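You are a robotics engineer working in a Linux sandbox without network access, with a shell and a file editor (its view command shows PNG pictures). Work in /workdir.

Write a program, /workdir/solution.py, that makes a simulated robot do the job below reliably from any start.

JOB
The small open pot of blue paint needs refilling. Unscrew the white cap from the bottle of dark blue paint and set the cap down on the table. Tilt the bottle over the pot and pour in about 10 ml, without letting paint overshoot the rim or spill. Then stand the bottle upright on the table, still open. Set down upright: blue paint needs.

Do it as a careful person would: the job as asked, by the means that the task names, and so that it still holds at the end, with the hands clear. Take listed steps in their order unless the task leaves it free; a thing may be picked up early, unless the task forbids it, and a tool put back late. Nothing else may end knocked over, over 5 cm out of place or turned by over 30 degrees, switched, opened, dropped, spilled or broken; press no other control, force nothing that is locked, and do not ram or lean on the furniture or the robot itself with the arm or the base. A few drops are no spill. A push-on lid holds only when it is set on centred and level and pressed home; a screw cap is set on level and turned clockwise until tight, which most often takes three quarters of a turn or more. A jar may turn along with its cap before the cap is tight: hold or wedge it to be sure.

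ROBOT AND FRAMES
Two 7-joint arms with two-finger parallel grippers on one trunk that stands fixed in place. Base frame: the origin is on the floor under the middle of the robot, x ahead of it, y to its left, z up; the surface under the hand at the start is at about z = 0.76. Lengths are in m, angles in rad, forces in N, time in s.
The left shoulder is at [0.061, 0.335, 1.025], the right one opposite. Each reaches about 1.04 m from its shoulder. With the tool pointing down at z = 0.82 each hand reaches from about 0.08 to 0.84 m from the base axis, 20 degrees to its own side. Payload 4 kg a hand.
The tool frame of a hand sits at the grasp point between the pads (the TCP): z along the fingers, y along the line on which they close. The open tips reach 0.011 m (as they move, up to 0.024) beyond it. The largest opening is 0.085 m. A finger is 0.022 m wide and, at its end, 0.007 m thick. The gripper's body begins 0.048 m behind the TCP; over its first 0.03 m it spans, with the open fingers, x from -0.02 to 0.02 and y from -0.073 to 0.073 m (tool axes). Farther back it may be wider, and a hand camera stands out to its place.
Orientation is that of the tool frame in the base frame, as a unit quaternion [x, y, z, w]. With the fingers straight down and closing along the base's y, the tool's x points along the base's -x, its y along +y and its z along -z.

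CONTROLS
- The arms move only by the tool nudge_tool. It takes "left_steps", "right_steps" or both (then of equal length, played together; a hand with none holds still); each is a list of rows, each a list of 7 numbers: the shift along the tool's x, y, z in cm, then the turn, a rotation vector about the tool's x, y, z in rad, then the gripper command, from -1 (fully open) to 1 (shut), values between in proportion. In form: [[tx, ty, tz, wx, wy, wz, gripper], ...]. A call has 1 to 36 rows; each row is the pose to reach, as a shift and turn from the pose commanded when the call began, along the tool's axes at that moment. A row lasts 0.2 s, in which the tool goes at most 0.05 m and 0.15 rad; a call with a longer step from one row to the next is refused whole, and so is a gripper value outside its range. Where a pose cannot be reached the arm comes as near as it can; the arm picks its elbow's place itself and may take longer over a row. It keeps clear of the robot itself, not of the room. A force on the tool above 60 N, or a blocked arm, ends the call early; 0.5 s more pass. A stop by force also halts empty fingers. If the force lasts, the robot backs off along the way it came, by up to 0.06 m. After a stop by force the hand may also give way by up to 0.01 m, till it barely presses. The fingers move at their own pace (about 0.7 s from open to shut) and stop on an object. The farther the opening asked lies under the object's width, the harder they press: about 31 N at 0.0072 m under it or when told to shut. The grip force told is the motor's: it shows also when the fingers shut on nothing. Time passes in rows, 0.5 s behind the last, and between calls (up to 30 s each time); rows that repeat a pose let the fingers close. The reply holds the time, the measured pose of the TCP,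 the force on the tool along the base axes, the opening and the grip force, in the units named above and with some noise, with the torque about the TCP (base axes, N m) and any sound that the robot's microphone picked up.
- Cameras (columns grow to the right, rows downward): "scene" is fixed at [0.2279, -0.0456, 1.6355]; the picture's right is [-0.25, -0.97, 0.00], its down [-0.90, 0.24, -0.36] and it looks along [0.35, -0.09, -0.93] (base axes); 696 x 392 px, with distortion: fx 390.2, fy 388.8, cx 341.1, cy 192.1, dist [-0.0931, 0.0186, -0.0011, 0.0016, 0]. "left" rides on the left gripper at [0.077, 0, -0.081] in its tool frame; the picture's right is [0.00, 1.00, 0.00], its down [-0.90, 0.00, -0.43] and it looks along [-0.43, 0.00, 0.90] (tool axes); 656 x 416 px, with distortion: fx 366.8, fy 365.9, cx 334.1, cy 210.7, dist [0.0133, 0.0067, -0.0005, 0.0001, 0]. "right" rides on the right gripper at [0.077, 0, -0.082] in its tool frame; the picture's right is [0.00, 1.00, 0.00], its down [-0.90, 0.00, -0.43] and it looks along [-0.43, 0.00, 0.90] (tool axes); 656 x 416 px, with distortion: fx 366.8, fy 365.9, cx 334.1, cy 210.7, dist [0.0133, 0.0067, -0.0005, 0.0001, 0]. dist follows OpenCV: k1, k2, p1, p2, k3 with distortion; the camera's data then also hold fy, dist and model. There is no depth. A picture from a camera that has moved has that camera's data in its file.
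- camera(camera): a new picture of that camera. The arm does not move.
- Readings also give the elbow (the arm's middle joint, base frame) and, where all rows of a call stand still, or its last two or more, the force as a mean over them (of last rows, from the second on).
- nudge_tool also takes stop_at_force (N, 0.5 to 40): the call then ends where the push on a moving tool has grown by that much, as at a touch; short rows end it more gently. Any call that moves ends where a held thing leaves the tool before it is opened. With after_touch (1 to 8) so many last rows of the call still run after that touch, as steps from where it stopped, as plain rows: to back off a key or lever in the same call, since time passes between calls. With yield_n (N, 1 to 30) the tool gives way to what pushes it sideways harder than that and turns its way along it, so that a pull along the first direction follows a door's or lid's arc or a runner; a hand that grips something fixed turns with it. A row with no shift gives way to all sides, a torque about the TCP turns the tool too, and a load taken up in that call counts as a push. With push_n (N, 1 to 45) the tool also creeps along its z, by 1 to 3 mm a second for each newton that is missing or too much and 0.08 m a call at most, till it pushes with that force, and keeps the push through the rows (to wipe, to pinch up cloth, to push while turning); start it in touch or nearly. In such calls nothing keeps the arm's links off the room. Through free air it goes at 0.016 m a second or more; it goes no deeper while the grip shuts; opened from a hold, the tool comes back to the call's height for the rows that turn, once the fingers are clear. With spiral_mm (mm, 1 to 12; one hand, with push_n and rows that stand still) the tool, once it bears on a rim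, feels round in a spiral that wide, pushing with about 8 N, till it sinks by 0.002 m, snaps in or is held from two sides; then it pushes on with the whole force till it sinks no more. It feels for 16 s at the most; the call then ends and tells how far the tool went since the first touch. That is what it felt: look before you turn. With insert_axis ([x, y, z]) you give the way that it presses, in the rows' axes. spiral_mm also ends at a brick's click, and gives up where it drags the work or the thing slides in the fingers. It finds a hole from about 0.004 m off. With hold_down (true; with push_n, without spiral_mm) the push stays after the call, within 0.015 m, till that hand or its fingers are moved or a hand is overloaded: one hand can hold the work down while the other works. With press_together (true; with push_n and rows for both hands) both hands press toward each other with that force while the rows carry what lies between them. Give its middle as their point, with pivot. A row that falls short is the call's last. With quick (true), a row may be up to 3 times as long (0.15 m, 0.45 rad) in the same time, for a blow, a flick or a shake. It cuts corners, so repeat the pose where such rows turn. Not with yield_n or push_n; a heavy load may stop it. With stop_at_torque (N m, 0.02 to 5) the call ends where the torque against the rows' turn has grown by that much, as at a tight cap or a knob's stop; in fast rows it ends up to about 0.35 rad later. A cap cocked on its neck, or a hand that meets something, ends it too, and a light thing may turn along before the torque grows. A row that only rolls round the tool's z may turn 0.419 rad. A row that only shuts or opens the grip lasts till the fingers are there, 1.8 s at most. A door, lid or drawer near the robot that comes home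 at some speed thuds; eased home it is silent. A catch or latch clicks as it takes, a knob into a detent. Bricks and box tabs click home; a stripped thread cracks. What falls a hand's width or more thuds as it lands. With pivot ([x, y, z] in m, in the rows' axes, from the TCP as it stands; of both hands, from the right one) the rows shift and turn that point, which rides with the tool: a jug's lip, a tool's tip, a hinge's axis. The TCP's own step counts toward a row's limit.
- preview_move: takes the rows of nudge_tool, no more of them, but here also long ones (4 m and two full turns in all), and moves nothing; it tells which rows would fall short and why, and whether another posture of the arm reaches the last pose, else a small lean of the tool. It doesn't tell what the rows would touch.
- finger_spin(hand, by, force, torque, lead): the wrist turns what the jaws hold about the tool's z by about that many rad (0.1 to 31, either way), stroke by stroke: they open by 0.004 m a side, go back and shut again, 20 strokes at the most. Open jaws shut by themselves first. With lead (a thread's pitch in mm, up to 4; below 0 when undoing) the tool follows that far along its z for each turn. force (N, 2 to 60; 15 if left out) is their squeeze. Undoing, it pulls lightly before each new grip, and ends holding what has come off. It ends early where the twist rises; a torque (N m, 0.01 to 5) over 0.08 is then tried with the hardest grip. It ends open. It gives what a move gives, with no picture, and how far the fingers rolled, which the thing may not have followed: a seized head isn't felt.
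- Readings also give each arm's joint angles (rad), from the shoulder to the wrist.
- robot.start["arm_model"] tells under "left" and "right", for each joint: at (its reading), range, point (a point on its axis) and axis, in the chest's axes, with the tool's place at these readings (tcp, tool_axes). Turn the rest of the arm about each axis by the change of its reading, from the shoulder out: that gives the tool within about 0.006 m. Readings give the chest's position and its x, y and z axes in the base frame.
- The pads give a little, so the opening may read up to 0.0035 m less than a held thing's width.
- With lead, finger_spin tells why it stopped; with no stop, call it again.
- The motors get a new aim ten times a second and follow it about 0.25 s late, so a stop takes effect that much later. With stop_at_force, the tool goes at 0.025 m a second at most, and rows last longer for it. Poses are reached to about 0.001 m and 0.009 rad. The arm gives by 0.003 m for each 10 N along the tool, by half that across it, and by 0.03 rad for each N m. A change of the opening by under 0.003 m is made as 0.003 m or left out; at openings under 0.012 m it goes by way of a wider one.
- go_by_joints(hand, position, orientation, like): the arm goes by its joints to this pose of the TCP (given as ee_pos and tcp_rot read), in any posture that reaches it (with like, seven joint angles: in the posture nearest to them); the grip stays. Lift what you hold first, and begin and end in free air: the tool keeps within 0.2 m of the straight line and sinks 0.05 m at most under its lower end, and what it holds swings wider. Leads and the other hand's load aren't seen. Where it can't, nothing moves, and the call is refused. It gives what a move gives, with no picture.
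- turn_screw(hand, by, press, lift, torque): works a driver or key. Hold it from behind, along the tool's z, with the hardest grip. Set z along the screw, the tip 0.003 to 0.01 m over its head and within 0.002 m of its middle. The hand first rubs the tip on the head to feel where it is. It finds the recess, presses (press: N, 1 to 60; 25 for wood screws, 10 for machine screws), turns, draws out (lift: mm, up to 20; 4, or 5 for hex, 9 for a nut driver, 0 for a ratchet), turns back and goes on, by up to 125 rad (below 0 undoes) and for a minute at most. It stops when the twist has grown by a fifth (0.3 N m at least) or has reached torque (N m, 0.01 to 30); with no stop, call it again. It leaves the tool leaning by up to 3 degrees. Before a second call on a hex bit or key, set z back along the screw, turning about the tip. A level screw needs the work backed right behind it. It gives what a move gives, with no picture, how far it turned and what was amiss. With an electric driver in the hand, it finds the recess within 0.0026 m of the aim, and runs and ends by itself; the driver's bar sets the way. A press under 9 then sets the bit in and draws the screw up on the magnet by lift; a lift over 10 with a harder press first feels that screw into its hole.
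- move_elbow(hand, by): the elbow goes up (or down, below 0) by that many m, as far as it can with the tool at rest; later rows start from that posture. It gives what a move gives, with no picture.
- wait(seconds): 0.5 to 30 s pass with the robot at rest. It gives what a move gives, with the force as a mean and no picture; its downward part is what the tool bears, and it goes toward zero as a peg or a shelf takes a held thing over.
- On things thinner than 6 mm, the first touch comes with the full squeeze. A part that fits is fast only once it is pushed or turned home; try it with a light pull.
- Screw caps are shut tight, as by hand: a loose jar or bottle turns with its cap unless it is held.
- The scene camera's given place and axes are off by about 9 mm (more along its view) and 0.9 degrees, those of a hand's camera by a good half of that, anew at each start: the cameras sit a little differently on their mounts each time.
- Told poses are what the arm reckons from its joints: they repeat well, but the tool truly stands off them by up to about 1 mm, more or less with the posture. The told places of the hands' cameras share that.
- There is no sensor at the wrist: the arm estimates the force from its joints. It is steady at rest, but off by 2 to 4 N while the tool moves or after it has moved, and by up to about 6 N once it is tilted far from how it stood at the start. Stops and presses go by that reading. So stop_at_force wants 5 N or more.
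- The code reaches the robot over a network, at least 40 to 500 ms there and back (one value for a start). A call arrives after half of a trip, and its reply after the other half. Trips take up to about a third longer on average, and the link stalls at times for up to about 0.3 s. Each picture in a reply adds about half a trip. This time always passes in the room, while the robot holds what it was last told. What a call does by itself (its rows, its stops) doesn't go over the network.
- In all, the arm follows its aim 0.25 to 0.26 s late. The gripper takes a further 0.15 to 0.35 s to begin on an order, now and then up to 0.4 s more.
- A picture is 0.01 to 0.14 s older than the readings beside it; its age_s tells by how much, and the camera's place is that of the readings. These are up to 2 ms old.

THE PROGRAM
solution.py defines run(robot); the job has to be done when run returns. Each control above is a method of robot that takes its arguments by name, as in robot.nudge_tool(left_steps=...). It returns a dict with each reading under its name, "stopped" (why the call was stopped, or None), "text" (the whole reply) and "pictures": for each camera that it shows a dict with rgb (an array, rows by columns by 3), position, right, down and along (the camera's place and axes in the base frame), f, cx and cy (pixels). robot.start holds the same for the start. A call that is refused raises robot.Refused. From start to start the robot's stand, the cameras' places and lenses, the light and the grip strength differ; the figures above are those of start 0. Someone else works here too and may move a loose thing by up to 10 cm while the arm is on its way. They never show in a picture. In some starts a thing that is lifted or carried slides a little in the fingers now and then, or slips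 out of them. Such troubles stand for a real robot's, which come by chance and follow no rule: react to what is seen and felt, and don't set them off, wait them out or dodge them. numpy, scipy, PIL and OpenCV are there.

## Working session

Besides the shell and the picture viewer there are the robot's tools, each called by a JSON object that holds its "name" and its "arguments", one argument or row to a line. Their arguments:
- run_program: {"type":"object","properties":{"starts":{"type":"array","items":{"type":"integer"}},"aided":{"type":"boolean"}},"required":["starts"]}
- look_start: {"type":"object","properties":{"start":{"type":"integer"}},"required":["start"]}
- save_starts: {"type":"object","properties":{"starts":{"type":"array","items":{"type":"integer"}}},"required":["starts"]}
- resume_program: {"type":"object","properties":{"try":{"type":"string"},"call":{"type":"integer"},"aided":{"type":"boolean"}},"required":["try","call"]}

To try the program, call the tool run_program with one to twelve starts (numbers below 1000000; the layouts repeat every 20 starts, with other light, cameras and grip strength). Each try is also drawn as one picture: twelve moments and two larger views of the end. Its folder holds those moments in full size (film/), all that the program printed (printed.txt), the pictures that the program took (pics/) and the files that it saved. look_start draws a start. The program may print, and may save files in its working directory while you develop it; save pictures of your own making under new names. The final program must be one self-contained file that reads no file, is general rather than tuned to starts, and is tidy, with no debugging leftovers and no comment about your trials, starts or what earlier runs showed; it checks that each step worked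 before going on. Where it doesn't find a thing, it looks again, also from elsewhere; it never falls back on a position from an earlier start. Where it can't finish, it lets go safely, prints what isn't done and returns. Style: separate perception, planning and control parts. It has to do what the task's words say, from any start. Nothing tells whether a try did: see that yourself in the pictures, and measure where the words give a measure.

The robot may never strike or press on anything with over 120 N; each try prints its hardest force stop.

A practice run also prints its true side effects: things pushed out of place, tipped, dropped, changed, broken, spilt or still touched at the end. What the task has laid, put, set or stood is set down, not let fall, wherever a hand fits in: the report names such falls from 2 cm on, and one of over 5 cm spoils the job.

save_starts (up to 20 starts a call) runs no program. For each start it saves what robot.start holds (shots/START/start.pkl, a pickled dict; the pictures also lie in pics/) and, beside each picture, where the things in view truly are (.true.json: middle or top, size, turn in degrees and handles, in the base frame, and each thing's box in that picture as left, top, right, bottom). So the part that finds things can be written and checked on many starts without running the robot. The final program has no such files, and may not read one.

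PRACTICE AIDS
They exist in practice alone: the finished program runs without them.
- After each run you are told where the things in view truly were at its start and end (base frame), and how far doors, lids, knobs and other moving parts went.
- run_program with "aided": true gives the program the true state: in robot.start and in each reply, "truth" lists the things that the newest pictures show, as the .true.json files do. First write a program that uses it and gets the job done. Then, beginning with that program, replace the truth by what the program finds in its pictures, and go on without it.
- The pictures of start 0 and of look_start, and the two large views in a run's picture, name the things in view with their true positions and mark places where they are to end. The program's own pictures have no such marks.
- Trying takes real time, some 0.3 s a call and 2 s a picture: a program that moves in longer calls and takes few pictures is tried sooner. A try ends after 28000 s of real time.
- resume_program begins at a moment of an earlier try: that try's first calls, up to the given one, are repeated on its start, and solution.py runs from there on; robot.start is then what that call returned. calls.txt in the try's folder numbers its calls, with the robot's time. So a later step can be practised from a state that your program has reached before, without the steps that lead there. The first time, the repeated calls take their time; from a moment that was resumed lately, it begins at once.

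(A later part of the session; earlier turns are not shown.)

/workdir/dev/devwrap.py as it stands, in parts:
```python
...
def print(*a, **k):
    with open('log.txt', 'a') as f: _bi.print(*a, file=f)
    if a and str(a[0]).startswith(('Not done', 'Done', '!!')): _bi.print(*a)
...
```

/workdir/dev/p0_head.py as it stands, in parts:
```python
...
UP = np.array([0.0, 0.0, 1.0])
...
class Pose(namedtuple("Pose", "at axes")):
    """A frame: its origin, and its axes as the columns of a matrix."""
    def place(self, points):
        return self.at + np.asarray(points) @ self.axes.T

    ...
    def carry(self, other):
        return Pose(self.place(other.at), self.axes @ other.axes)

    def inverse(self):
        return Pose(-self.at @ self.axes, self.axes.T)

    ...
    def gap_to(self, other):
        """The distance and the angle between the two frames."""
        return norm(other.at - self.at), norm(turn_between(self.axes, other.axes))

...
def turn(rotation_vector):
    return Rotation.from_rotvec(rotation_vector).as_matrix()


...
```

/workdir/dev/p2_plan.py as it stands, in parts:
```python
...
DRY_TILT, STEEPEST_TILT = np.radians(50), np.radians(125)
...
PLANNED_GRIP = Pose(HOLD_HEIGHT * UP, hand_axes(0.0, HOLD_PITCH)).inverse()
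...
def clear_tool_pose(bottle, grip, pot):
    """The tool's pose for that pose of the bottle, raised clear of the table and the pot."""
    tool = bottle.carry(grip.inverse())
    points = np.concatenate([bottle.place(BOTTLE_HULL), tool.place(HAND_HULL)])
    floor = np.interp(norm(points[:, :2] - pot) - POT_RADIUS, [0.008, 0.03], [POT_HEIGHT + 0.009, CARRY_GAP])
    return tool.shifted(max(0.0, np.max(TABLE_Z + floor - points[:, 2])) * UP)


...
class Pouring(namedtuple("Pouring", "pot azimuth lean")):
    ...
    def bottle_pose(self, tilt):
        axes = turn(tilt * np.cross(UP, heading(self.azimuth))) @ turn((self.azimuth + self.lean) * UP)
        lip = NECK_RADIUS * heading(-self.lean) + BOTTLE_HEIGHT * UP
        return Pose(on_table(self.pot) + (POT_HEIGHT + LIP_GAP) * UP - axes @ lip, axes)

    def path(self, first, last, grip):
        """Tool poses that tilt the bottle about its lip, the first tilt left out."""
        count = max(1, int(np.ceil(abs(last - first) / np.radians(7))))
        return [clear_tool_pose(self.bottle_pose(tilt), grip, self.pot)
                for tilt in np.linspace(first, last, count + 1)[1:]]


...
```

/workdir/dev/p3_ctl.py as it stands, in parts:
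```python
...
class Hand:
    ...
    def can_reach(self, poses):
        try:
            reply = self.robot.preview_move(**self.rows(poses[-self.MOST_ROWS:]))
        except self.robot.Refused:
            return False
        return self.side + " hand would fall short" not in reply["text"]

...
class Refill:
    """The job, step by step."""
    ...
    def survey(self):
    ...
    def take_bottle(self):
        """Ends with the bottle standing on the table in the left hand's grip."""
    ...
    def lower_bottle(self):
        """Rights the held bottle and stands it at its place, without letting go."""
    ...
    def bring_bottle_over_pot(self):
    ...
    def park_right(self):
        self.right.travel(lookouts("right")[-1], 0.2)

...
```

```bash
cd /workdir/runs; grep -vE "cam (left|right)$|preview|wait|GAUGE|mount_error|wears_cap" 026_start20/log.txt | cut -c1-175 | awk '!/TRUE/ || (NR%1==0)' | head -230
```

```text
      TRUE blue paint bottle (0.492, -0.03, 0.854) 37
      TRUE blue paint pot (0.49, -0.15, 0.774) 0
      TRUE paint bottle cap (0.396, -0.09, 0.767) 0
      TRUE blue paint bottle (0.491, -0.03, 0.854) 37
== watch_pot
#4 nudge_ right n=17 t=482.9 [ 490.9 -243.7  810.8] w=85.3 F [-2.3, -1.7, 0.0] q -0.89 1.18 -0.84 1.77 -0.22 0.78 2.08  
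    find_pot ([ 489.9 -149.5], 0.0134, 1.0000)
#8 nudge_ left n=13 t=486.7 [ 525.1 -117.8  830.8] w=33.3 F [-2.3, 0.5, -0.9] q 0.23 1.00 -0.56 1.30 -0.15 0.77 1.85  
      TRUE blue paint bottle (0.53, -0.119, 0.812) 47
== dose
== let_paint_run
    measure_grip [-60.6  -0.4  25.4] z[ 98.   0. -21.]
#17 nudge_ left n=1 t=492.0 [ 517.  -119.9  852.4] w=33.3 F [-0.3, -0.5, -0.7] q 0.26 0.94 -0.54 1.32 -0.14 0.78 1.80  
      TRUE blue paint bottle (0.522, -0.12, 0.833) 49
      TRUE blue paint bottle (0.522, -0.121, 0.833) 49
    measure_grip [-60.6  -0.4  25.5] z[ 98.   0. -21.]
!! dose 0.00
== lower_bottle
#27 nudge_ left n=13 t=502.9 [493.3  11.4 855.2] w=33.3 F [-0.3, -2.1, -3.4] q -0.39 1.39 -0.89 1.46 -0.47 1.01 2.19  
      TRUE blue paint bottle (0.489, 0.0, 0.84) 1
    measure_grip [-60.   -0.6  25.3] z[ 97.   0. -22.]
#29 nudge_ left n=4 t=504.7 [493.4  11.6 836.1] w=33.3 F [-1.1, -1.2, -0.8] q -0.39 1.43 -0.87 1.44 -0.46 1.00 2.21  
      TRUE blue paint bottle (0.489, 0.0, 0.821) 1
#30 nudge_ left n=17 t=507.8 [493.6  11.6 825.1] w=33.3 F [-0.6, -0.4, -1.8] q -0.39 1.45 -0.87 1.43 -0.45 1.00 2.22 stopped in row 12 (left hand): the force on the tool chang
      TRUE blue paint bottle (0.489, 0.0, 0.81) 1
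    measure_grip [-59.1  -0.4  25.6] z[ 97.   0. -23.]
    measure_grip [-59.4  -0.4  25.6] z[ 97.   0. -23.]
== release_bottle
#34 nudge_ left n=1 t=511.6 [493.6  11.7 825. ] w=85.3 F [-0.6, -0.3, -2.2] q -0.39 1.45 -0.87 1.43 -0.45 1.00 2.22  
      TRUE blue paint bottle (0.489, -0.001, 0.81) 0
#35 nudge_ left n=11 t=514.4 [532.7 122.2 950.7] w=85.3 F [-2.6, -1.8, -3.7] q -0.55 1.24 -0.90 1.32 -0.44 1.33 2.05  
#36 nudge_ left n=1 t=515.1 [532.8 122.1 950.3] w=85.3 F [-2.4, -2.0, -3.7] q -0.55 1.24 -0.90 1.32 -0.44 1.33 2.05  
== take_bottle
#38 nudge_ left n=3 t=516.4 [533.9 122.  955.2] w=85.3 F [-2.2, -0.9, -3.2] q -0.55 1.26 -0.91 1.31 -0.45 1.35 2.05  
    fit_bottle ([489.2   2.1 760. ] z[  0.   0. 100.], 0.9700)
#40 nudge_ left n=7 t=518.6 [529.9 114.9 834.7] w=85.3 F [-2.0, -1.5, -1.7] q -0.51 1.47 -0.83 1.26 -0.39 1.29 2.20  
    fit_bottle ([489.5   0.5 760. ] z[  0.   0. 100.], 0.9828)
#42 nudge_ left n=4 t=520.4 [506.3  46.8 815.1] w=85.3 F [-1.6, 1.1, -2.3] q -0.44 1.50 -0.86 1.36 -0.42 1.11 2.24  
    fit_bottle ([489.2  -0.4 760. ] z[  0.   0. 100.], 0.9700)
#44 nudge_ left n=3 t=521.8 [488.7  -0.3 804.8] w=85.3 F [-1.2, -0.3, -2.5] q -0.38 1.53 -0.88 1.41 -0.44 0.99 2.26  
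    fit_bottle ([489.2  -1.1 760. ] z[  0.   0. 100.], 0.9299)
#46 nudge_ left n=1 t=523.7 [488.4  -0.3 805. ] w=32.6 F [-1.4, -0.5, -1.9] q -0.38 1.53 -0.88 1.41 -0.44 0.99 2.26  
      TRUE blue paint bottle (0.488, -0.001, 0.81) 0
== watch_pot
#48 nudge_ right n=7 t=525.9 [ 489.8 -242.5  810.5] w=85.3 F [-0.6, -0.6, 0.7] q -0.90 1.19 -0.85 1.78 -0.21 0.77 2.07  
    find_pot ([ 489.8 -149.6], 0.0137, 1.0000)
#52 nudge_ left n=15 t=529.8 [ 526.6 -117.4  833.1] w=32.6 F [-2.5, -0.8, -0.2] q 0.22 1.00 -0.57 1.30 -0.15 0.77 1.86  
      TRUE blue paint bottle (0.533, -0.109, 0.829) 38
== dose
      TRUE blue paint bottle (0.533, -0.109, 0.83) 35
== let_paint_run
    measure_grip [-53.6  -0.4  19.8] z[ 89.   0. -45.]
#61 nudge_ left n=3 t=535.1 [ 517.8 -127.3  835.7] w=32.6 F [-1.9, -0.2, 0.1] q 0.50 0.87 -0.32 1.34 -0.01 0.72 1.57  
      TRUE blue paint bottle (0.524, -0.118, 0.835) 50
      TRUE blue paint bottle (0.523, -0.119, 0.835) 50
      TRUE blue paint bottle (0.523, -0.119, 0.834) 50
    measure_grip [-54.   -0.5  19.7] z[ 89.   0. -45.]
!! dose 0.00
== lower_bottle
#71 nudge_ left n=13 t=546.3 [486.4  -7.6 847.5] w=32.6 F [-1.3, -1.2, -2.4] q -0.40 1.23 -0.93 1.72 -0.46 0.57 2.07  
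      TRUE blue paint bottle (0.488, -0.001, 0.839) 0
    measure_grip [-53.6  -0.4  19.8] z[ 89.   0. -45.]
#73 nudge_ left n=4 t=548.2 [486.5  -7.3 828.4] w=32.6 F [-1.5, -1.4, -1.4] q -0.40 1.27 -0.92 1.72 -0.45 0.55 2.09  
      TRUE blue paint bottle (0.488, 0.0, 0.82) 1
#74 nudge_ left n=17 t=551.0 [486.4  -7.5 818.9] w=32.6 F [-1.2, -1.7, 0.4] q -0.40 1.29 -0.92 1.71 -0.44 0.54 2.10 stopped in row 11 (left hand): the force on the tool change
      TRUE blue paint bottle (0.488, 0.0, 0.81) 1
    measure_grip [-53.8  -0.6  19.7] z[ 89.   0. -45.]
    measure_grip [-53.8  -0.6  19.7] z[ 89.   0. -45.]
== release_bottle
#78 nudge_ left n=1 t=554.7 [486.3  -7.5 818.8] w=85.3 F [-1.3, -1.9, -0.1] q -0.40 1.29 -0.92 1.71 -0.44 0.55 2.10  
      TRUE blue paint bottle (0.488, 0.0, 0.81) 0
#79 nudge_ left n=10 t=557.2 [504.3  98.6 950.4] w=85.3 F [-0.6, -1.7, -3.3] q -0.62 1.00 -0.95 1.66 -0.43 0.92 1.96  
#80 nudge_ left n=1 t=558.0 [504.5  98.4 950. ] w=85.3 F [-0.7, -1.8, -3.5] q -0.61 1.01 -0.95 1.66 -0.43 0.92 1.96  
== take_bottle
#82 nudge_ left n=5 t=559.7 [510.9 127.5 955.2] w=85.3 F [-0.9, -1.0, -2.6] q -0.73 1.24 -1.01 1.60 -0.48 1.05 2.10  
    fit_bottle ([487.9   2.6 760. ] z[  0.   0. 100.], 1.0000)
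#84 nudge_ left n=7 t=561.9 [508.3 120.4 834.5] w=85.3 F [-1.3, -0.7, -1.2] q -0.68 1.47 -0.92 1.54 -0.38 0.99 2.23  
    fit_bottle ([488.7   1.7 760. ] z[  0.   0. 100.], 0.9914)
#86 nudge_ left n=4 t=563.5 [497.3  50.8 814.8] w=85.3 F [-0.4, 0.2, -2.0] q -0.58 1.52 -0.94 1.59 -0.43 0.82 2.28  
    fit_bottle ([488.4   0.9 760. ] z[  0.   0. 100.], 0.9914)
#88 nudge_ left n=3 t=564.9 [487.9   0.9 804.6] w=85.3 F [-0.5, -0.6, -2.6] q -0.50 1.57 -0.98 1.61 -0.45 0.71 2.30  
    fit_bottle ([488.4  -0.5 760. ] z[  0.   0. 100.], 0.8848)
#90 nudge_ left n=1 t=567.0 [488.3   1.6 804.7] w=32.6 F [-0.6, -0.5, -2.5] q -0.50 1.57 -0.98 1.61 -0.45 0.70 2.30  
== watch_pot
#92 nudge_ right n=7 t=569.0 [ 489.7 -242.3  810.2] w=85.3 F [-0.5, -0.5, -0.2] q -0.90 1.20 -0.87 1.78 -0.19 0.76 2.06  
    find_pot ([ 489.9 -149.7], 0.0137, 1.0000)
#96 nudge_ left n=14 t=572.7 [ 527.2 -116.5  832.9] w=32.6 F [-2.4, 0.5, -0.6] q 0.21 1.01 -0.58 1.28 -0.12 0.79 1.84  
      TRUE blue paint bottle (0.532, -0.112, 0.829) 42
== dose
      TRUE blue paint bottle (0.531, -0.112, 0.829) 42
== let_paint_run
    measure_grip [-53.2  -0.2  16.1] z[ 94.   0. -33.]
#105 nudge_ left n=2 t=577.8 [ 519.7 -124.9  837.2] w=32.6 F [-2.7, -0.8, -0.6] q 0.35 0.92 -0.46 1.32 -0.06 0.73 1.69  
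      TRUE blue paint bottle (0.524, -0.119, 0.834) 50
      TRUE blue paint bottle (0.524, -0.119, 0.834) 51
    measure_grip [-53.4  -0.2  16. ] z[ 94.   0. -33.]
!! dose 0.00
== lower_bottle
#115 nudge_ left n=13 t=588.6 [487.9  -2.5 845.7] w=32.6 F [-1.6, -1.6, -1.9] q -0.57 1.44 -1.11 1.88 -0.44 0.30 2.13  
      TRUE blue paint bottle (0.488, 0.004, 0.838) 3
      TRUE blue paint bottle (0.488, 0.005, 0.838) 3
    measure_grip [-54.5  -0.6  13.9] z[ 93.   0. -37.]
#117 nudge_ left n=4 t=590.5 [487.6  -8.  827.2] w=32.6 F [-1.1, 0.8, -1.6] q -0.53 1.43 -1.08 1.87 -0.44 0.27 2.12  
      TRUE blue paint bottle (0.487, -0.001, 0.82) 0
#118 nudge_ left n=17 t=593.4 [487.7  -7.9 816.9] w=32.6 F [-1.4, -0.5, -1.2] q -0.53 1.45 -1.07 1.87 -0.42 0.26 2.13 stopped in row 12 (left hand): the force on the tool chan
      TRUE blue paint bottle (0.487, -0.001, 0.81) 0
    measure_grip [-54.1  -0.5  14.3] z[ 93.   0. -38.]
    measure_grip [-53.8  -0.5  14.3] z[ 93.   0. -38.]
== release_bottle
#122 nudge_ left n=1 t=596.8 [487.5  -7.9 816.8] w=85.3 F [-1.4, -0.6, -2.0] q -0.53 1.45 -1.07 1.87 -0.42 0.26 2.13  
#123 nudge_ left n=10 t=599.4 [487.5 104.1 949.9] w=85.3 F [-2.7, -0.9, -3.4] q -0.80 1.10 -1.12 1.89 -0.45 0.63 1.96  
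#124 nudge_ left n=1 t=600.2 [487.2 103.7 950. ] w=85.3 F [-2.2, -0.6, -3.5] q -0.80 1.10 -1.12 1.89 -0.45 0.63 1.96  
== take_bottle
#126 nudge_ left n=4 t=601.6 [488.1 129.6 955.6] w=85.3 F [-1.0, 0.1, -2.3] q -0.90 1.30 -1.16 1.85 -0.44 0.73 2.08  
    fit_bottle ([486.7   1.  760. ] z[  0.   0. 100.], 1.0000)
#128 nudge_ left n=7 t=603.9 [486.3 120.8 834.2] w=85.3 F [-0.4, -0.1, -1.3] q -0.85 1.54 -1.03 1.80 -0.34 0.67 2.23  
    fit_bottle ([487.4   1.3 760. ] z[  0.   0. 100.], 1.0000)
#130 nudge_ left n=4 t=605.5 [487.7  51.  814.3] w=85.3 F [-0.8, 1.2, -1.8] q -0.72 1.63 -1.07 1.80 -0.35 0.50 2.25  
    fit_bottle ([487.7  -0.1 760. ] z[  0.   0. 100.], 0.9957)
#132 nudge_ left n=3 t=607.0 [487.5   0.1 805.5] w=85.3 F [-1.4, -0.1, -2.4] q -0.62 1.69 -1.11 1.79 -0.36 0.39 2.26  
    fit_bottle ([487.4  -1.2 760. ] z[  0.   0. 100.], 0.9028)
#134 nudge_ left n=1 t=609.3 [487.2   0.4 805.4] w=32.6 F [-1.6, -0.1, -2.2] q -0.62 1.69 -1.11 1.79 -0.36 0.39 2.26  
== watch_pot
#136 nudge_ right n=7 t=611.3 [ 489.8 -242.2  810.3] w=85.3 F [-0.7, -1.5, -0.4] q -0.91 1.20 -0.88 1.77 -0.17 0.76 2.04  
    find_pot ([ 489.7 -149.7], 0.0138, 1.0000)
#140 nudge_ left n=15 t=615.2 [ 525.3 -117.   833.9] w=32.6 F [-3.9, 0.8, -0.8] q 0.20 1.01 -0.62 1.29 -0.08 0.77 1.82  
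      TRUE blue paint bottle (0.529, -0.113, 0.83) 42
== dose
== let_paint_run
    measure_grip [-52.5  -0.5  16.4] z[ 94.   0. -33.]
#149 nudge_ left n=2 t=620.4 [ 518.1 -123.5  837.9] w=32.6 F [-1.9, -0.3, -1.0] q 0.34 0.92 -0.50 1.33 -0.01 0.73 1.66  
      TRUE blue paint bottle (0.522, -0.119, 0.835) 50
    measure_grip [-52.2  -0.5  16.9] z[ 94.   0. -34.]
!! dose 0.00
== lower_bottle
#159 nudge_ left n=13 t=631.4 [485.9  -3.1 845.6] w=32.6 F [-0.3, -0.8, -3.5] q -0.57 1.45 -1.12 1.87 -0.38 0.30 2.08  
      TRUE blue paint bottle (0.486, -0.001, 0.839) 0
    measure_grip [-52.6  -1.   16.4] z[ 94.   0. -33.]
#161 nudge_ left n=4 t=633.3 [487.   -2.3 826.8] w=32.6 F [-2.1, -0.5, -1.9] q -0.56 1.49 -1.10 1.86 -0.36 0.30 2.10  
      TRUE blue paint bottle (0.487, 0.0, 0.82) 0
#162 nudge_ left n=17 t=636.1 [486.3  -2.6 816.5] w=32.6 F [-2.5, -0.4, -0.8] q -0.56 1.51 -1.10 1.85 -0.35 0.29 2.11 stopped in row 11 (left hand): the force on the tool chan
      TRUE blue paint bottle (0.486, -0.001, 0.81) 0
    measure_grip [-53.   -0.4  16. ] z[ 95.   0. -32.]
    measure_grip [-52.5  -0.4  16.4] z[ 95.   0. -33.]
== release_bottle
#166 nudge_ left n=1 t=639.7 [486.2  -2.5 816.4] w=85.3 F [-2.6, -0.4, -1.4] q -0.56 1.51 -1.10 1.85 -0.35 0.29 2.11  
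#167 nudge_ left n=11 t=642.5 [486.7 111.1 950. ] w=85.3 F [-2.0, -0.5, -3.8] q -0.83 1.17 -1.16 1.88 -0.39 0.64 1.95  
#168 nudge_ left n=1 t=643.2 [486.9 110.9 949.6] w=85.3 F [-2.0, -0.4, -3.9] q -0.83 1.17 -1.16 1.88 -0.39 0.64 1.95  
== take_bottle
#170 nudge_ left n=4 t=644.7 [487.8 129.  955.4] w=85.3 F [-2.4, -2.0, -2.7] q -0.91 1.32 -1.19 1.86 -0.39 0.70 2.03  
    fit_bottle ([485.8   1.4 760. ] z[  0.   0. 100.], 1.0000)
#172 nudge_ left n=7 t=646.9 [485.6 121.8 834.3] w=85.3 F [-0.5, -0.4, 0.0] q -0.86 1.56 -1.05 1.80 -0.29 0.65 2.19  
    fit_bottle ([486.1   1.1 760. ] z[  0.   0. 100.], 1.0000)
#174 nudge_ left n=4 t=648.5 [486.2  51.3 814.6] w=85.3 F [-1.8, 0.7, -1.2] q -0.73 1.65 -1.09 1.81 -0.30 0.48 2.21  
    fit_bottle ([486.1  -0.  760. ] z[  0.   0. 100.], 0.9957)
#176 nudge_ left n=3 t=650.0 [486.8   0.5 804.6] w=85.3 F [-2.4, 1.1, -2.4] q -0.63 1.71 -1.13 1.80 -0.30 0.37 2.22  
    fit_bottle ([486.4  -0.8 760. ] z[  0.   0. 100.], 0.9398)
#178 nudge_ left n=1 t=652.0 [486.4   0.6 804.7] w=32.6 F [-2.2, 1.0, -1.8] q -0.63 1.71 -1.13 1.80 -0.30 0.37 2.22  
== watch_pot
#180 nudge_ right n=7 t=654.1 [ 489.4 -242.2  810.5] w=85.3 F [0.0, 0.2, 0.1] q -0.91 1.21 -0.89 1.78 -0.16 0.76 2.03  
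    find_pot ([ 489.8 -149.9], 0.0137, 1.0000)
#184 nudge_ left n=14 t=657.8 [ 527.2 -116.5  833.4] w=32.6 F [-1.4, 0.3, -0.7] q 0.19 1.02 -0.64 1.29 -0.05 0.77 1.80  
      TRUE blue paint bottle (0.525, -0.12, 0.832) 41
== dose
      TRUE blue paint bottle (0.524, -0.12, 0.832) 40
      TRUE blue paint bottle (0.525, -0.12, 0.832) 40
== let_paint_run
    measure_grip [-42.5  -0.4  20.5] z[ 94.   0. -35.]
#193 nudge_ left n=2 t=663.0 [ 526.4 -116.1  836.5] w=32.6 F [-2.8, -0.5, -0.4] q 0.33 0.92 -0.50 1.32 0.02 0.74 1.64  
      TRUE blue paint bottle (0.524, -0.119, 0.834) 50
      TRUE blue paint bottle (0.524, -0.12, 0.834) 50
    measure_grip [-42.7   0.1  21. ] z[ 93.   0. -36.]
!! dose 0.00
== lower_bottle
#203 nudge_ left n=13 t=673.8 [486.2   4.1 836.7] w=32.6 F [-1.1, -1.3, -2.3] q -0.58 1.46 -1.12 1.88 -0.30 0.28 2.01  
      TRUE blue paint bottle (0.486, 0.0, 0.838) 0
    measure_grip [-43.   -0.4  20.5] z[ 94.   0. -35.]
#205 nudge_ left n=4 t=675.7 [486.5   4.  818.7] w=32.6 F [-2.3, 0.4, -0.6] q -0.58 1.50 -1.11 1.87 -0.28 0.28 2.03  
      TRUE blue paint bottle (0.486, 0.0, 0.82) 0
#206 nudge_ left n=17 t=678.4 [486.7   3.9 808.7] w=32.6 F [-2.7, 0.0, 1.2] q -0.58 1.52 -1.10 1.86 -0.27 0.28 2.04 stopped in row 11 (left hand): the force on the tool change
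      TRUE blue paint bottle (0.486, 0.0, 0.81) 0
    measure_grip [-43.2  -0.4  20.3] z[ 94.   0. -35.]
    measure_grip [-43.3  -0.4  20.1] z[ 94.   0. -35.]
== release_bottle
#210 nudge_ left n=1 t=682.0 [486.6   3.9 808.6] w=85.3 F [-2.8, 0.0, 0.5] q -0.58 1.52 -1.10 1.86 -0.27 0.28 2.04  
#211 nudge_ left n=11 t=684.8 [485.7 116.1 950.7] w=85.3 F [-1.3, -0.8, -3.0] q -0.85 1.16 -1.18 1.89 -0.33 0.63 1.88  
#212 nudge_ left n=1 t=685.5 [485.7 115.8 950.2] w=85.3 F [-1.3, -0.8, -3.2] q -0.85 1.17 -1.18 1.89 -0.33 0.64 1.89  
== take_bottle
#214 nudge_ left n=4 t=687.0 [485.8 128.6 955.7] w=85.3 F [-1.8, -1.3, -4.0] q -0.92 1.34 -1.22 1.87 -0.34 0.69 1.98  
    fit_bottle ([485.9   1.8 760. ] z[  0.   0. 100.], 1.0000)
#216 nudge_ left n=7 t=689.2 [484.6 121.7 835.6] w=85.3 F [-0.6, 0.1, -0.6] q -0.88 1.59 -1.09 1.81 -0.21 0.64 2.12  
    fit_bottle ([486.5   1.5 760. ] z[  0.   0. 100.], 1.0000)
#218 nudge_ left n=4 t=690.9 [485.7  51.4 814.7] w=85.3 F [-0.9, 1.1, -1.9] q -0.74 1.66 -1.11 1.81 -0.25 0.47 2.16  
    fit_bottle ([486.8   0.4 760. ] z[  0.   0. 100.], 0.9914)
#220 nudge_ left n=3 t=692.3 [486.6  -0.1 804.8] w=85.3 F [-1.4, 1.8, -3.3] q -0.63 1.72 -1.15 1.80 -0.25 0.36 2.16  
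    fit_bottle ([486.8  -0.4 760. ] z[  0.   0. 100.], 0.8925)
#222 nudge_ left n=1 t=694.3 [486.3   0.2 804.6] w=32.6 F [-1.7, 1.8, -3.2] q -0.63 1.72 -1.15 1.80 -0.25 0.36 2.16  
== watch_pot
#224 nudge_ right n=7 t=696.3 [ 489.5 -242.1  810.7] w=85.3 F [-0.9, -0.4, -0.6] q -0.92 1.21 -0.90 1.78 -0.14 0.76 2.01  
    find_pot ([ 489.8 -149.6], 0.0138, 1.0000)
#228 nudge_ left n=14 t=700.1 [ 525.3 -118.6  832.1] w=32.6 F [-1.6, 0.6, -0.2] q 0.18 1.03 -0.68 1.29 0.02 0.77 1.74  
      TRUE blue paint bottle (0.522, -0.122, 0.835) 50
== dose
      TRUE blue paint bottle (0.522, -0.121, 0.835) 50
== let_paint_run
    measure_grip [-42.6  -0.4   7.8] z[ 98.   0. -18.]
#237 nudge_ left n=1 t=705.1 [ 526.5 -116.4  830.1] w=32.6 F [-2.0, 0.2, -0.2] q 0.22 1.00 -0.62 1.31 0.02 0.74 1.73  
      TRUE blue paint bottle (0.523, -0.12, 0.832) 54
      TRUE blue paint bottle (0.523, -0.12, 0.833) 54
    measure_grip [-42.3  -0.2   8.7] z[ 98.   0. -18.]
#240 nudge_ left n=1 t=706.4 [ 527.7 -115.2  827.9] w=32.6 F [-2.1, 0.1, 0.0] q 0.26 0.96 -0.58 1.33 0.06 0.71 1.70  
      TRUE blue paint bottle (0.524, -0.118, 0.83) 58
      TRUE blue paint bottle (0.524, -0.119, 0.831) 58
      TRUE blue paint bottle (0.524, -0.119, 0.83) 58
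    measure_grip [-42.1  -0.9   8.7] z[ 98.   0. -19.]
#243 nudge_ left n=1 t=707.9 [ 529.4 -114.2  826.6] w=32.6 F [-2.2, -2.3, 0.2] q 0.31 0.94 -0.53 1.34 0.09 0.70 1.65  
      TRUE blue paint bottle (0.526, -0.118, 0.828) 62
      TRUE blue paint bottle (0.525, -0.118, 0.828) 62
    measure_grip [-43.7  -0.2   7.8] z[ 99.   0. -16.]
#246 nudge_ left n=1 t=709.2 [ 530.4 -113.2  824.2] w=32.6 F [-2.1, -0.5, -0.7] q 0.37 0.91 -0.47 1.36 0.13 0.67 1.61  
      TRUE blue paint bottle (0.526, -0.117, 0.826) 66
    measure_grip [-42.7  -0.4   8.2] z[ 99.   0. -17.]
#249 nudge_ left n=1 t=710.8 [ 530.5 -112.7  821.8] w=32.6 F [-1.3, -0.7, -0.4] q 0.44 0.88 -0.41 1.39 0.17 0.64 1.55  
      TRUE blue paint bottle (0.526, -0.116, 0.823) 70
    measure_grip [-43.1  -0.1   7.5] z[ 99.   0. -17.]
#252 nudge_ left n=1 t=712.1 [ 531.3 -111.9  820.2] w=32.6 F [-1.1, 0.3, 1.3] q 0.50 0.86 -0.34 1.40 0.21 0.62 1.50  
      TRUE blue paint bottle (0.527, -0.115, 0.821) 74
      TRUE blue paint bottle (0.527, -0.116, 0.821) 74
    measure_grip [-42.9   0.1   8.1] z[ 99.   0. -17.]
#255 nudge_ left n=1 t=713.5 [ 530.9 -113.   819.5] w=32.6 F [-0.7, 0.6, 0.2] q 0.57 0.85 -0.28 1.41 0.26 0.61 1.44  
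```

```bash
cd /workdir/runs; for d in 010_start20 022_start20 022_start5 021_start33; do echo $d; cat $d/printed.txt | tail -5; grep -E "measure_grip" $d/log.txt | awk '{print}' | sed 's/ *measure_grip//' | uniq | awk 'NR%4==1' | head -12; done; ls 016_start20; head -c 3000 016_start20/printed.txt; tail -40 016_start20/solution.py
```

```text
010_start20
!! dose 8.88
Done: 8.9 ml poured.
 [-44.5  -0.    8.8] z[ 98.   0. -17.]
022_start20
!! dose 10.02
Done: 10.0 ml poured.
 [-43.   -0.4   8.6] z[ 98.   0. -17.]
 [-42.8  -0.1   8. ] z[ 99.   0. -16.]
 [-42.6  -0.5   8.3] z[ 99.   0. -16.]
 [-42.7  -0.6   8.2] z[ 99.   0. -17.]
 [-42.4  -0.1   8.9] z[ 98.   0. -17.]
022_start5
!! dose 10.03
Done: 10.0 ml poured.
 [-44.2   0.4   8.5] z[ 99.   0. -16.]
 [-43.3   0.1   9.3] z[ 98.   0. -17.]
 [-42.5   0.2   8.9] z[ 98.   0. -17.]
 [-43.5  -0.2   8.8] z[ 99.   0. -16.]
 [-43.   -0.1   8.1] z[ 99.   0. -16.]
021_start33
!! dose 10.13
Done: 10.1 ml poured.
 [-44.2  -1.2   8.4] z[ 99.   0. -16.]
 [-44.3  -0.8   8.6] z[ 98.   0. -20.]
 [-43.1  -0.2   9.2] z[ 98.   0. -21.]
 [-43.2  -0.5   9.8] z[ 98.   0. -21.]
 [-42.1  -0.8   9.7] z[ 97.   0. -22.]
calls.txt
film
film.png
grips.pkl
pics
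printed.txt
solution.py
grip (10, 0.045, 0):  [-4. -0.  3.] swing -3 turn -90.0 w 34.0 | [-3.  0.  2.] swing -3 turn -90.0 w 34.0 |
grip (10, 0.045, 0):  [ 1. -0.  0.] swing -0 turn -95.0 w 33.7 | [-0. -0.  1.] swing -0 turn -96.0 w 33.7 |
grip (10, 0.045, 0):  [-9.  1.  4.] swing -6 turn -99.0 w 33.7 | [-8.  0.  5.] swing -6 turn -101.0 w 33.7 |
grip (10, 0.045, 0):  [-0. -0. -1.] swing -0 turn -99.0 w 33.7 | [-0.  0. -1.] swing -0 turn -101.0 w 33.7 |
grip (10, 0.045, 0):  [ 0. -1. -0.] swing -0 turn -100.0 w 33.3 | [ 1.  0. -0.] swing -0 turn -102.0 w 33.3 |
grip (10, 0.045, 0):  [-13.   0.   4.] swing -9 turn -105.0 w 32.6 | [-13.   0.   4.] swing -9 turn -107.0 w 32.6 |
grip (10, 0.045, 0):  [-0.  0. -0.] swing -0 turn -106.0 w 32.6 | [-0. -0. -0.] swing -0 turn -110.0 w 32.6 |
grip (10, 0.045, 0):  [1. 0. 0.] swing -1 turn -106.0 w 32.6 | [ 0.  0. -0.] swing -0 turn -110.0 w 32.6 |
grip (10, 0.045, 0):  [0. 0. 1.] swing 0 turn -106.0 w 32.6 | [1. 0. 1.] swing 0 turn -110.0 w 32.6 |
grip (10, 0.045, 0):  [-17.  -1.   3.] swing -17 turn -105.0 w 32.6 | [-16.  -1.   3.] swing -17 turn -106.0 w 32.6 |
grip (10, 0.045, 0):  [ 0.  0. -0.] swing -0 turn -106.0 w 32.6 | [1. 0. 0.] swing -0 turn -110.0 w 32.6 |
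grip (10, 0.045, 0):  [1. 0. 1.] swing -0 turn -107.0 w 32.6 | [0. 1. 0.] swing -0 turn -110.0 w 32.6 |
grip (10, 0.045, 0):  [-0.  0. -0.] swing 0 turn -106.0 w 32.6 | [1. 0. 0.] swing -0 turn -110.0 w 32.6 |
grip (10, 0.045, 0):  [1. 0. 1.] swing -0 turn -106.0 w 32.6 | [1. 1. 1.] swing 0 turn -110.0 w 32.6 |
grip (10, 0.045, 0):  [-3. -0. -3.] swing -3 turn -106.0 w 32.6 | [-3. -0. -2.] swing -3 turn -109.0 w 32.6 |
grip (10, 0.045, 0):  [0. 1. 0.] swing -1 turn -106.0 w 32.6 | [-0.  0. -0.] swing -0 turn -110.0 w 32.6 |
grip (10, 0.045, 0):  [-18.   0.   3.] swing -15 turn -104.0 w 32.6 | [-17.   0.   3.] swing -15 turn -106.0 w 32.6 |
grip (10, 0.045, 0):  [0. 0. 0.] swing -0 turn -106.0 w 32.6 | [ 0. -0. -0.] swing -0 turn -110.0 w 32.6 |
grip (10, 0.045, 0):  [ 1. -0.  0.] swing -0 turn -106.0 w 32.6 | [ 1. -0. -0.] swing -0 turn -109.0 w 32.6 |
grip (10, 0.045, 0):  [-0.  1. -0.] swing -0 turn -107.0 w 32.6 | [-0.  2.  0.] swing -0 turn -111.0 w 32.6 |
grip (10, 0.045, 0):  [ 0.  1. -0.] swing -0 turn -107.0 w 32.6 | [-1.  0. -2.] swing -3 turn -109.0 w 32.6 |
grip (10, 0.045, 0):  [-0. -0. -0.] swing -0 turn -106.0 w 32.6 | [0. 0. 1.] swing -0 turn -110.0 w 32.6 |
grip (10, 0.045, 0):  [-12.   0.   1.] swing -18 turn -105.0 w 32.6 | [-13.   0.  -0.] swing -22 turn -105.0 w 32.6 |
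grip (10, 0.045, 0):  [-1.  0. -1.] swing -2 turn -105.0 w 32.6 | [-1.  1. -2.] swing -2 turn -108.0 w 32.6 |
import pickle
def run(robot):
    job = Refill(robot)
    L = job.left
    job.right.opening = FULL_OPENING; job.right.travel(from_above((0.42, -0.3), 0.25), 0.2)
    L.opening = 0; L.set_opening(FULL_OPENING)
    L.go(L.aim.shifted([0, 0.06, 0.03]))
    for _ in range(3): v = L.look()
    out = []
    def shot():
        rep = robot.camera(camera='left')
        t = [t for t in rep['truth'] if t['name'] == 'blue paint bottle'][0]
        return rep['pictures']['left'], t
    N = (10, .045, 0)
    for pitch, h, deep in [(10, .07, 0), (22, .045, -.005), (35, .05, 0), (30, .064, -.01), (0, .062, 0), (-3, .072, -.008), (25, .038, 0), (14, .05, .007), (45, .058, -0.004), (20, .075, 0.003)] + [N] * 24:
        _, t = shot()
        if t['tilt'] > 5: print('fell', t); break
        st = standing(t['centre'][:2], -np.pi / 2)
        tool = st.carry(Pose(np.array([deep, 0, h]), hand_axes(0.0, np.radians(pitch))))
        back = tool.shifted([0, 0.05, 0.0])
        L.go(raised(back, 0.06), back, tool, stride=0.02); L.set_opening(0)
        g = L.pose.inverse().carry(st); g0 = g; line = 'grip %s: ' % ((pitch, h, deep),)
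        if (pitch, h, deep) != N:
            pic, t = shot(); out.append((pic, tuple(L.pose), tuple(L.pose.inverse().carry(standing(t['centre'][:2], -np.pi / 2))), np.median(L.mount_errors, axis=0), t))
            L.set_opening(FULL_OPENING); L.move(L.aim.shifted([0, 0.05, 0.01]), stride=0.02); continue
        for lean in (0.35, 0.7):
            L.move(st.shifted(0.06 * UP).carry(Pose(np.zeros(3), turn([0, lean, 0]))).carry(g0.inverse()), stride=0.015)
            pic, t = shot()
            b = L.pose.carry(g0); a = np.arctan2(b.axes[:, 2] @ st.axes[:, 0], b.axes[2, 2])
            sw = np.radians(t['tilt']) - a
            ax = turn(sw * st.axes[:, 1]) @ b.axes
            g = L.pose.inverse().carry(Pose(np.array(t['centre']) - 0.05 * ax[:, 2], ax))
            out.append((pic, tuple(L.pose), tuple(g), np.median(L.mount_errors, axis=0), t))
            line += ' %s swing %.0f turn %s w %.1f |' % (np.round(1000 * (g.place(0.05 * UP) - g0.place(0.05 * UP))), np.degrees(sw), t.get('yaw'), 1000 * L.width)
        print(line)
        pickle.dump(out, open('grips.pkl', 'wb'))
        if L.width < 0.02:
            L.set_opening(FULL_OPENING); L.move(L.aim.shifted([0, 0.08, 0.03])); continue
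        rest = resting_tool_pose(standing((0.49, 0), -np.pi / 2), g)
        L.move(rest.shifted(0.03 * UP), stride=0.02); L.move(rest.shifted(0.01 * UP), stride=0.01); job.attempt(lambda: L.feel_down(rest.at[2])); L.set_opening(FULL_OPENING); L.move(L.aim.shifted([0, 0.05, 0.01]), stride=0.02)
```

```bash
cd /workdir/dev; cat devwrap.py; cat ids.py; cat inject2.py; cat sum.sh; cat g.sh; cat build.sh
```

```text
# ---- development logging
import pickle as _pk, functools as _ft
np.set_printoptions(precision=1, suppress=True, linewidth=200)
import builtins as _bi
def print(*a, **k):
    with open('log.txt', 'a') as f: _bi.print(*a, file=f)
    if a and str(a[0]).startswith(('Not done', 'Done', '!!')): _bi.print(*a)
class _Proxy:
    def __init__(s, r):
        s.r = r; s.start = r.start; s.Refused = r.Refused; s.n = 0; s.last = dict(r.start); s.tr = {}
        s.truth(r.start)
    def truth(s, rep):
        for t in rep.get('truth', []):
            if 'centre' not in t: continue
            k = t['name']
            if 'bottle cap' in k and t['centre'][0] > s.tr.get('x0', 9) + 0.25: continue
            if k == 'blue paint pot': s.tr.setdefault('x0', t['centre'][0])
            if k not in ('blue paint pot', 'blue paint bottle', 'paint bottle cap'): continue
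            v = (tuple(t['centre']), t.get('tilt'))
            if s.tr.get(k) != v: print('      TRUE', k, *v); s.tr[k] = v
    def __getattr__(s, name):
        def call(**kw):
            rep = getattr(s.r, name)(**kw); s.n += 1
            if name == 'camera':
                _pk.dump((rep['pictures'][kw['camera']], {k: v for k, v in {**s.last, **rep}.items() if k != 'pictures'}), open('c%03d.pkl' % s.n, 'wb'))
                print('#%d cam %s' % (s.n, kw['camera']))
            elif name == 'preview_move': print('#%d preview %s' % (s.n, rep['text'][:150]))
            else:
                s.last.update(rep); h = kw.get('hand') or ('right' if 'right_steps' in kw else 'left')
                print('#%d %s %s n=%d t=%.1f' % (s.n, name[:6], h, len(kw.get(h + '_steps', [])), rep['clock']), np.array(rep[h + '_ee_pos']) * 1000, 'w=%.1f' % (1000 * rep[h + '_width']), 'F', rep[h + '_force'], 'q', ' '.join('%.2f' % q for q in rep[h + '_joint angles']), (rep['stopped'] or '')[:110], [(k, v) for k, v in rep.items() if any(w in k for w in ('sound', 'heard', 'roll', 'stroke', 'short'))] or '')
            s.truth(rep)
            return rep
        return call
def _fmt(v):
    if isinstance(v, Pose): return '%s z%s' % (1000 * v.at, (100 * v.axes[:, 2]).round())
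    if isinstance(v, np.ndarray): return str(v * 1000)
    if isinstance(v, (tuple, list)): return '(' + ', '.join(map(_fmt, v)) + ')'
    return '%.4f' % v if isinstance(v, float) else str(v)
def _spy(f):
    @_ft.wraps(f)
    def g(*a, **k):
        out = f(*a, **k); print('   ', f.__name__, _fmt(out)); return out
    return g
for _n in 'measure_mount_error find_bottle fit_bottle wears_cap find_pot find_loose_cap measure_grip rank_cap_places'.split():
    if _n in globals(): globals()[_n] = _spy(globals()[_n])
def _step(f):
    def g(s, *a, **k):
        print('==', f.__name__)
        try: out = f(s, *a, **k)
        except Exception as e:
            print('   raised', f.__name__, repr(e)); raise
        if f.__name__ == 'dose': print('!! dose %.2f' % s.poured)
        return out
    return g
for _n in 'survey take_bottle remove_cap twist_cap_off let_paint_run pick_up_cap place_cap watch_pot dose lower_bottle release_bottle abandon_bottle leave_bottle search'.split():
    if hasattr(Refill, _n): setattr(Refill, _n, _step(getattr(Refill, _n)))
_note = Doser.note
def note(s, c, a):
    _note(s, c, a); print('    GAUGE tilt %.1f poured %.2f est %.2f flow %.2f T %.2f' % (np.degrees(_job.tilt), a, s.amount, s.flow, s.period))
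Doser.note = note
_init = Refill.__init__
def init(s, r):
    global _job; _job = s; _init(s, r)
Refill.__init__ = init
_run = run
def run(robot): _run(_Proxy(robot))
_IDS = {(0.449, 0.099, 1.04): 0, (0.485, 0.246, 1.056): 1, (0.44, 0.131, 1.073): 2, (0.433, 0.156, 1.059): 3, (0.441, 0.131, 1.091): 4, (0.431, 0.16, 1.127): 5, (0.449, 0.1, 1.052): 6, (0.505, 0.199, 1.024): 7, (0.508, 0.194, 1.02): 8, (0.436, 0.145, 1.1): 9, (0.435, 0.149, 1.099): 10, (0.514, 0.176, 1.02): 11, (0.422, 0.183, 1.12): 12, (0.442, 0.131, 1.082): 13, (0.54, 0.281, 1.021): 14, (0.408, 0.212, 1.118): 15, (0.427, 0.17, 1.127): 16, (0.434, 0.15, 1.127): 17, (0.413, 0.203, 1.124): 18, (0.429, 0.165, 1.077): 19}


# ---- injected slides (practice only)
_PLAN = {1: (22, 0.014, 'first'), 2: (15, 0.017, 'first'), 7: (-12, 0.016, 'first'), 9: (7, 0.009, 'first'), 12: (22, 0.014, 'last'), 16: (30, 0.01, 'first')}
_what = [None]
def _slide(job, swing, down):
    l = job.left
    print('== INJECT slide', swing, down)
    l.move(l.aim.shifted((TABLE_Z - job.held_bottle().at[2]) * UP), stride=0.005)
    keep = l.aim
    l.set_opening(0.05); l.go(keep.shifted(down * UP), stride=0.005); l.grip(BOTTLE_RADIUS)
    a = np.radians(swing); h = 0.045 + down; r = BOTTLE_RADIUS
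    fwd = keep.axes[:, 2] * [1, 1, 0]; fwd /= norm(fwd); base = l.aim
    path = [base.shifted(-fwd * (h * np.sin(t) + r * (1 - np.cos(t))) + UP * (h * np.cos(t) + r * np.sin(t) - h - 0.0045)) for t in np.linspace(0, a, 10)]
    l.readings.update(l.robot.nudge_tool(**l.rows(path))); l.aim = path[-1]
    l.readings.update(l.robot.nudge_tool(**l.rows([l.aim.shifted(0.03 * UP)]))); l.aim = l.pose
    print('== INJECT end')
_survey = Refill.survey
def survey(s):
    _what[0] = _PLAN.get(_IDS.get(tuple(round(x, 3) for x in s.robot.start['left_ee_pos'])))
    print('!! inject', _what[0]); _survey(s)
Refill.survey = survey
_bring = Refill.bring_bottle_over_pot
def bring(s):
    w = _what[0]
    if w and w[2] == 'first': _what[0] = None; _slide(s, *w[:2])
    _bring(s)
Refill.bring_bottle_over_pot = bring
_lower = Refill.lower_bottle
def lower(s):
    w = _what[0]
    if w and w[2] == 'last':
        _what[0] = None; s.tilt_to(DRY_TILT); s.pouring = None
        s.left.go(*carry_path(s.held_bottle(), s.bottle, s.grip, s.pot), stride=0.015); _slide(s, *w[:2])
    _lower(s)
Refill.lower_bottle = lower
for d in "$@"; do echo "$d: $(grep -c 'raised' $d/log.txt) raised; $(grep '^==' $d/log.txt | cut -c4-9 | tr '\n' ' ' | sed 's/survey search take_b remove set_ca place_ watch_ dose lower_ leave_ releas search/NORMAL/') $(awk '/GAUGE/{if(!on && ($5>0.55||$5<-0.55)) on=$3; t=$3; a=$7; f=$9; T=$11} END{print "onset",on,"cut",t,a,"flow",f,"T",T}' $d/log.txt) $(grep '^!!\|^Not\|^Done' $d/log.txt | tr '\n' ' ')"; done
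for d in "$@"; do echo "=== $d"; awk '/^#.* t=/{match($0,/t=[0-9.]+/); t=substr($0,RSTART+2,RLENGTH-2)} /GAUGE/{printf "%s:%s(%s) ", $3,$5,t} /Not done/{print}' $d/log.txt | sed 's/\.0:/:/g'; echo; done
cd /workdir/dev; cat p0_head.py p1_see.py p2_plan.py p3_ctl.py $1 > ../solution.py; python3 -m py_compile ../solution.py; rm -rf ../__pycache__
```

```bash
cd /workdir/dev; cat > reach.py <<'E'


def work(s):
    s.survey(); s.take_bottle(); s.park_right(); s.bring_bottle_over_pot()
    P = s.pouring
    for swing in (-10, 0, 10, 15, 20, 25):
        line = '!! swing %d:' % swing
        for down in (0, 0.016):
            piv = PLANNED_GRIP.place((0.045 + down) * UP) - [down, 0, 0]
            ax = turn([0, np.radians(swing), 0]) @ PLANNED_GRIP.axes
            g = Pose(piv - (0.045 + down) * ax[:, 2], ax)
            best = 0
            for t in (125, 118, 111, 104, 97):
                if s.left.can_reach(P.path(DRY_TILT, np.radians(t), g)): best = t; break
            lift = [1000 * (clear_tool_pose(P.bottle_pose(np.radians(t)), g, s.pot).at[2] - P.bottle_pose(np.radians(t)).carry(g.inverse()).at[2]) for t in (90, 100, 110)]
            line += '  z %s gap %.0f max %d raise %s |' % (np.round(100 * ax[:, 2]), 1000 * g.gap_to(PLANNED_GRIP)[0], best, np.round(lift))
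        print(line)
    s.lower_bottle()
Refill.work = work
E
sh build.sh "devwrap.py reach.py"
```

```text
(no output)
```

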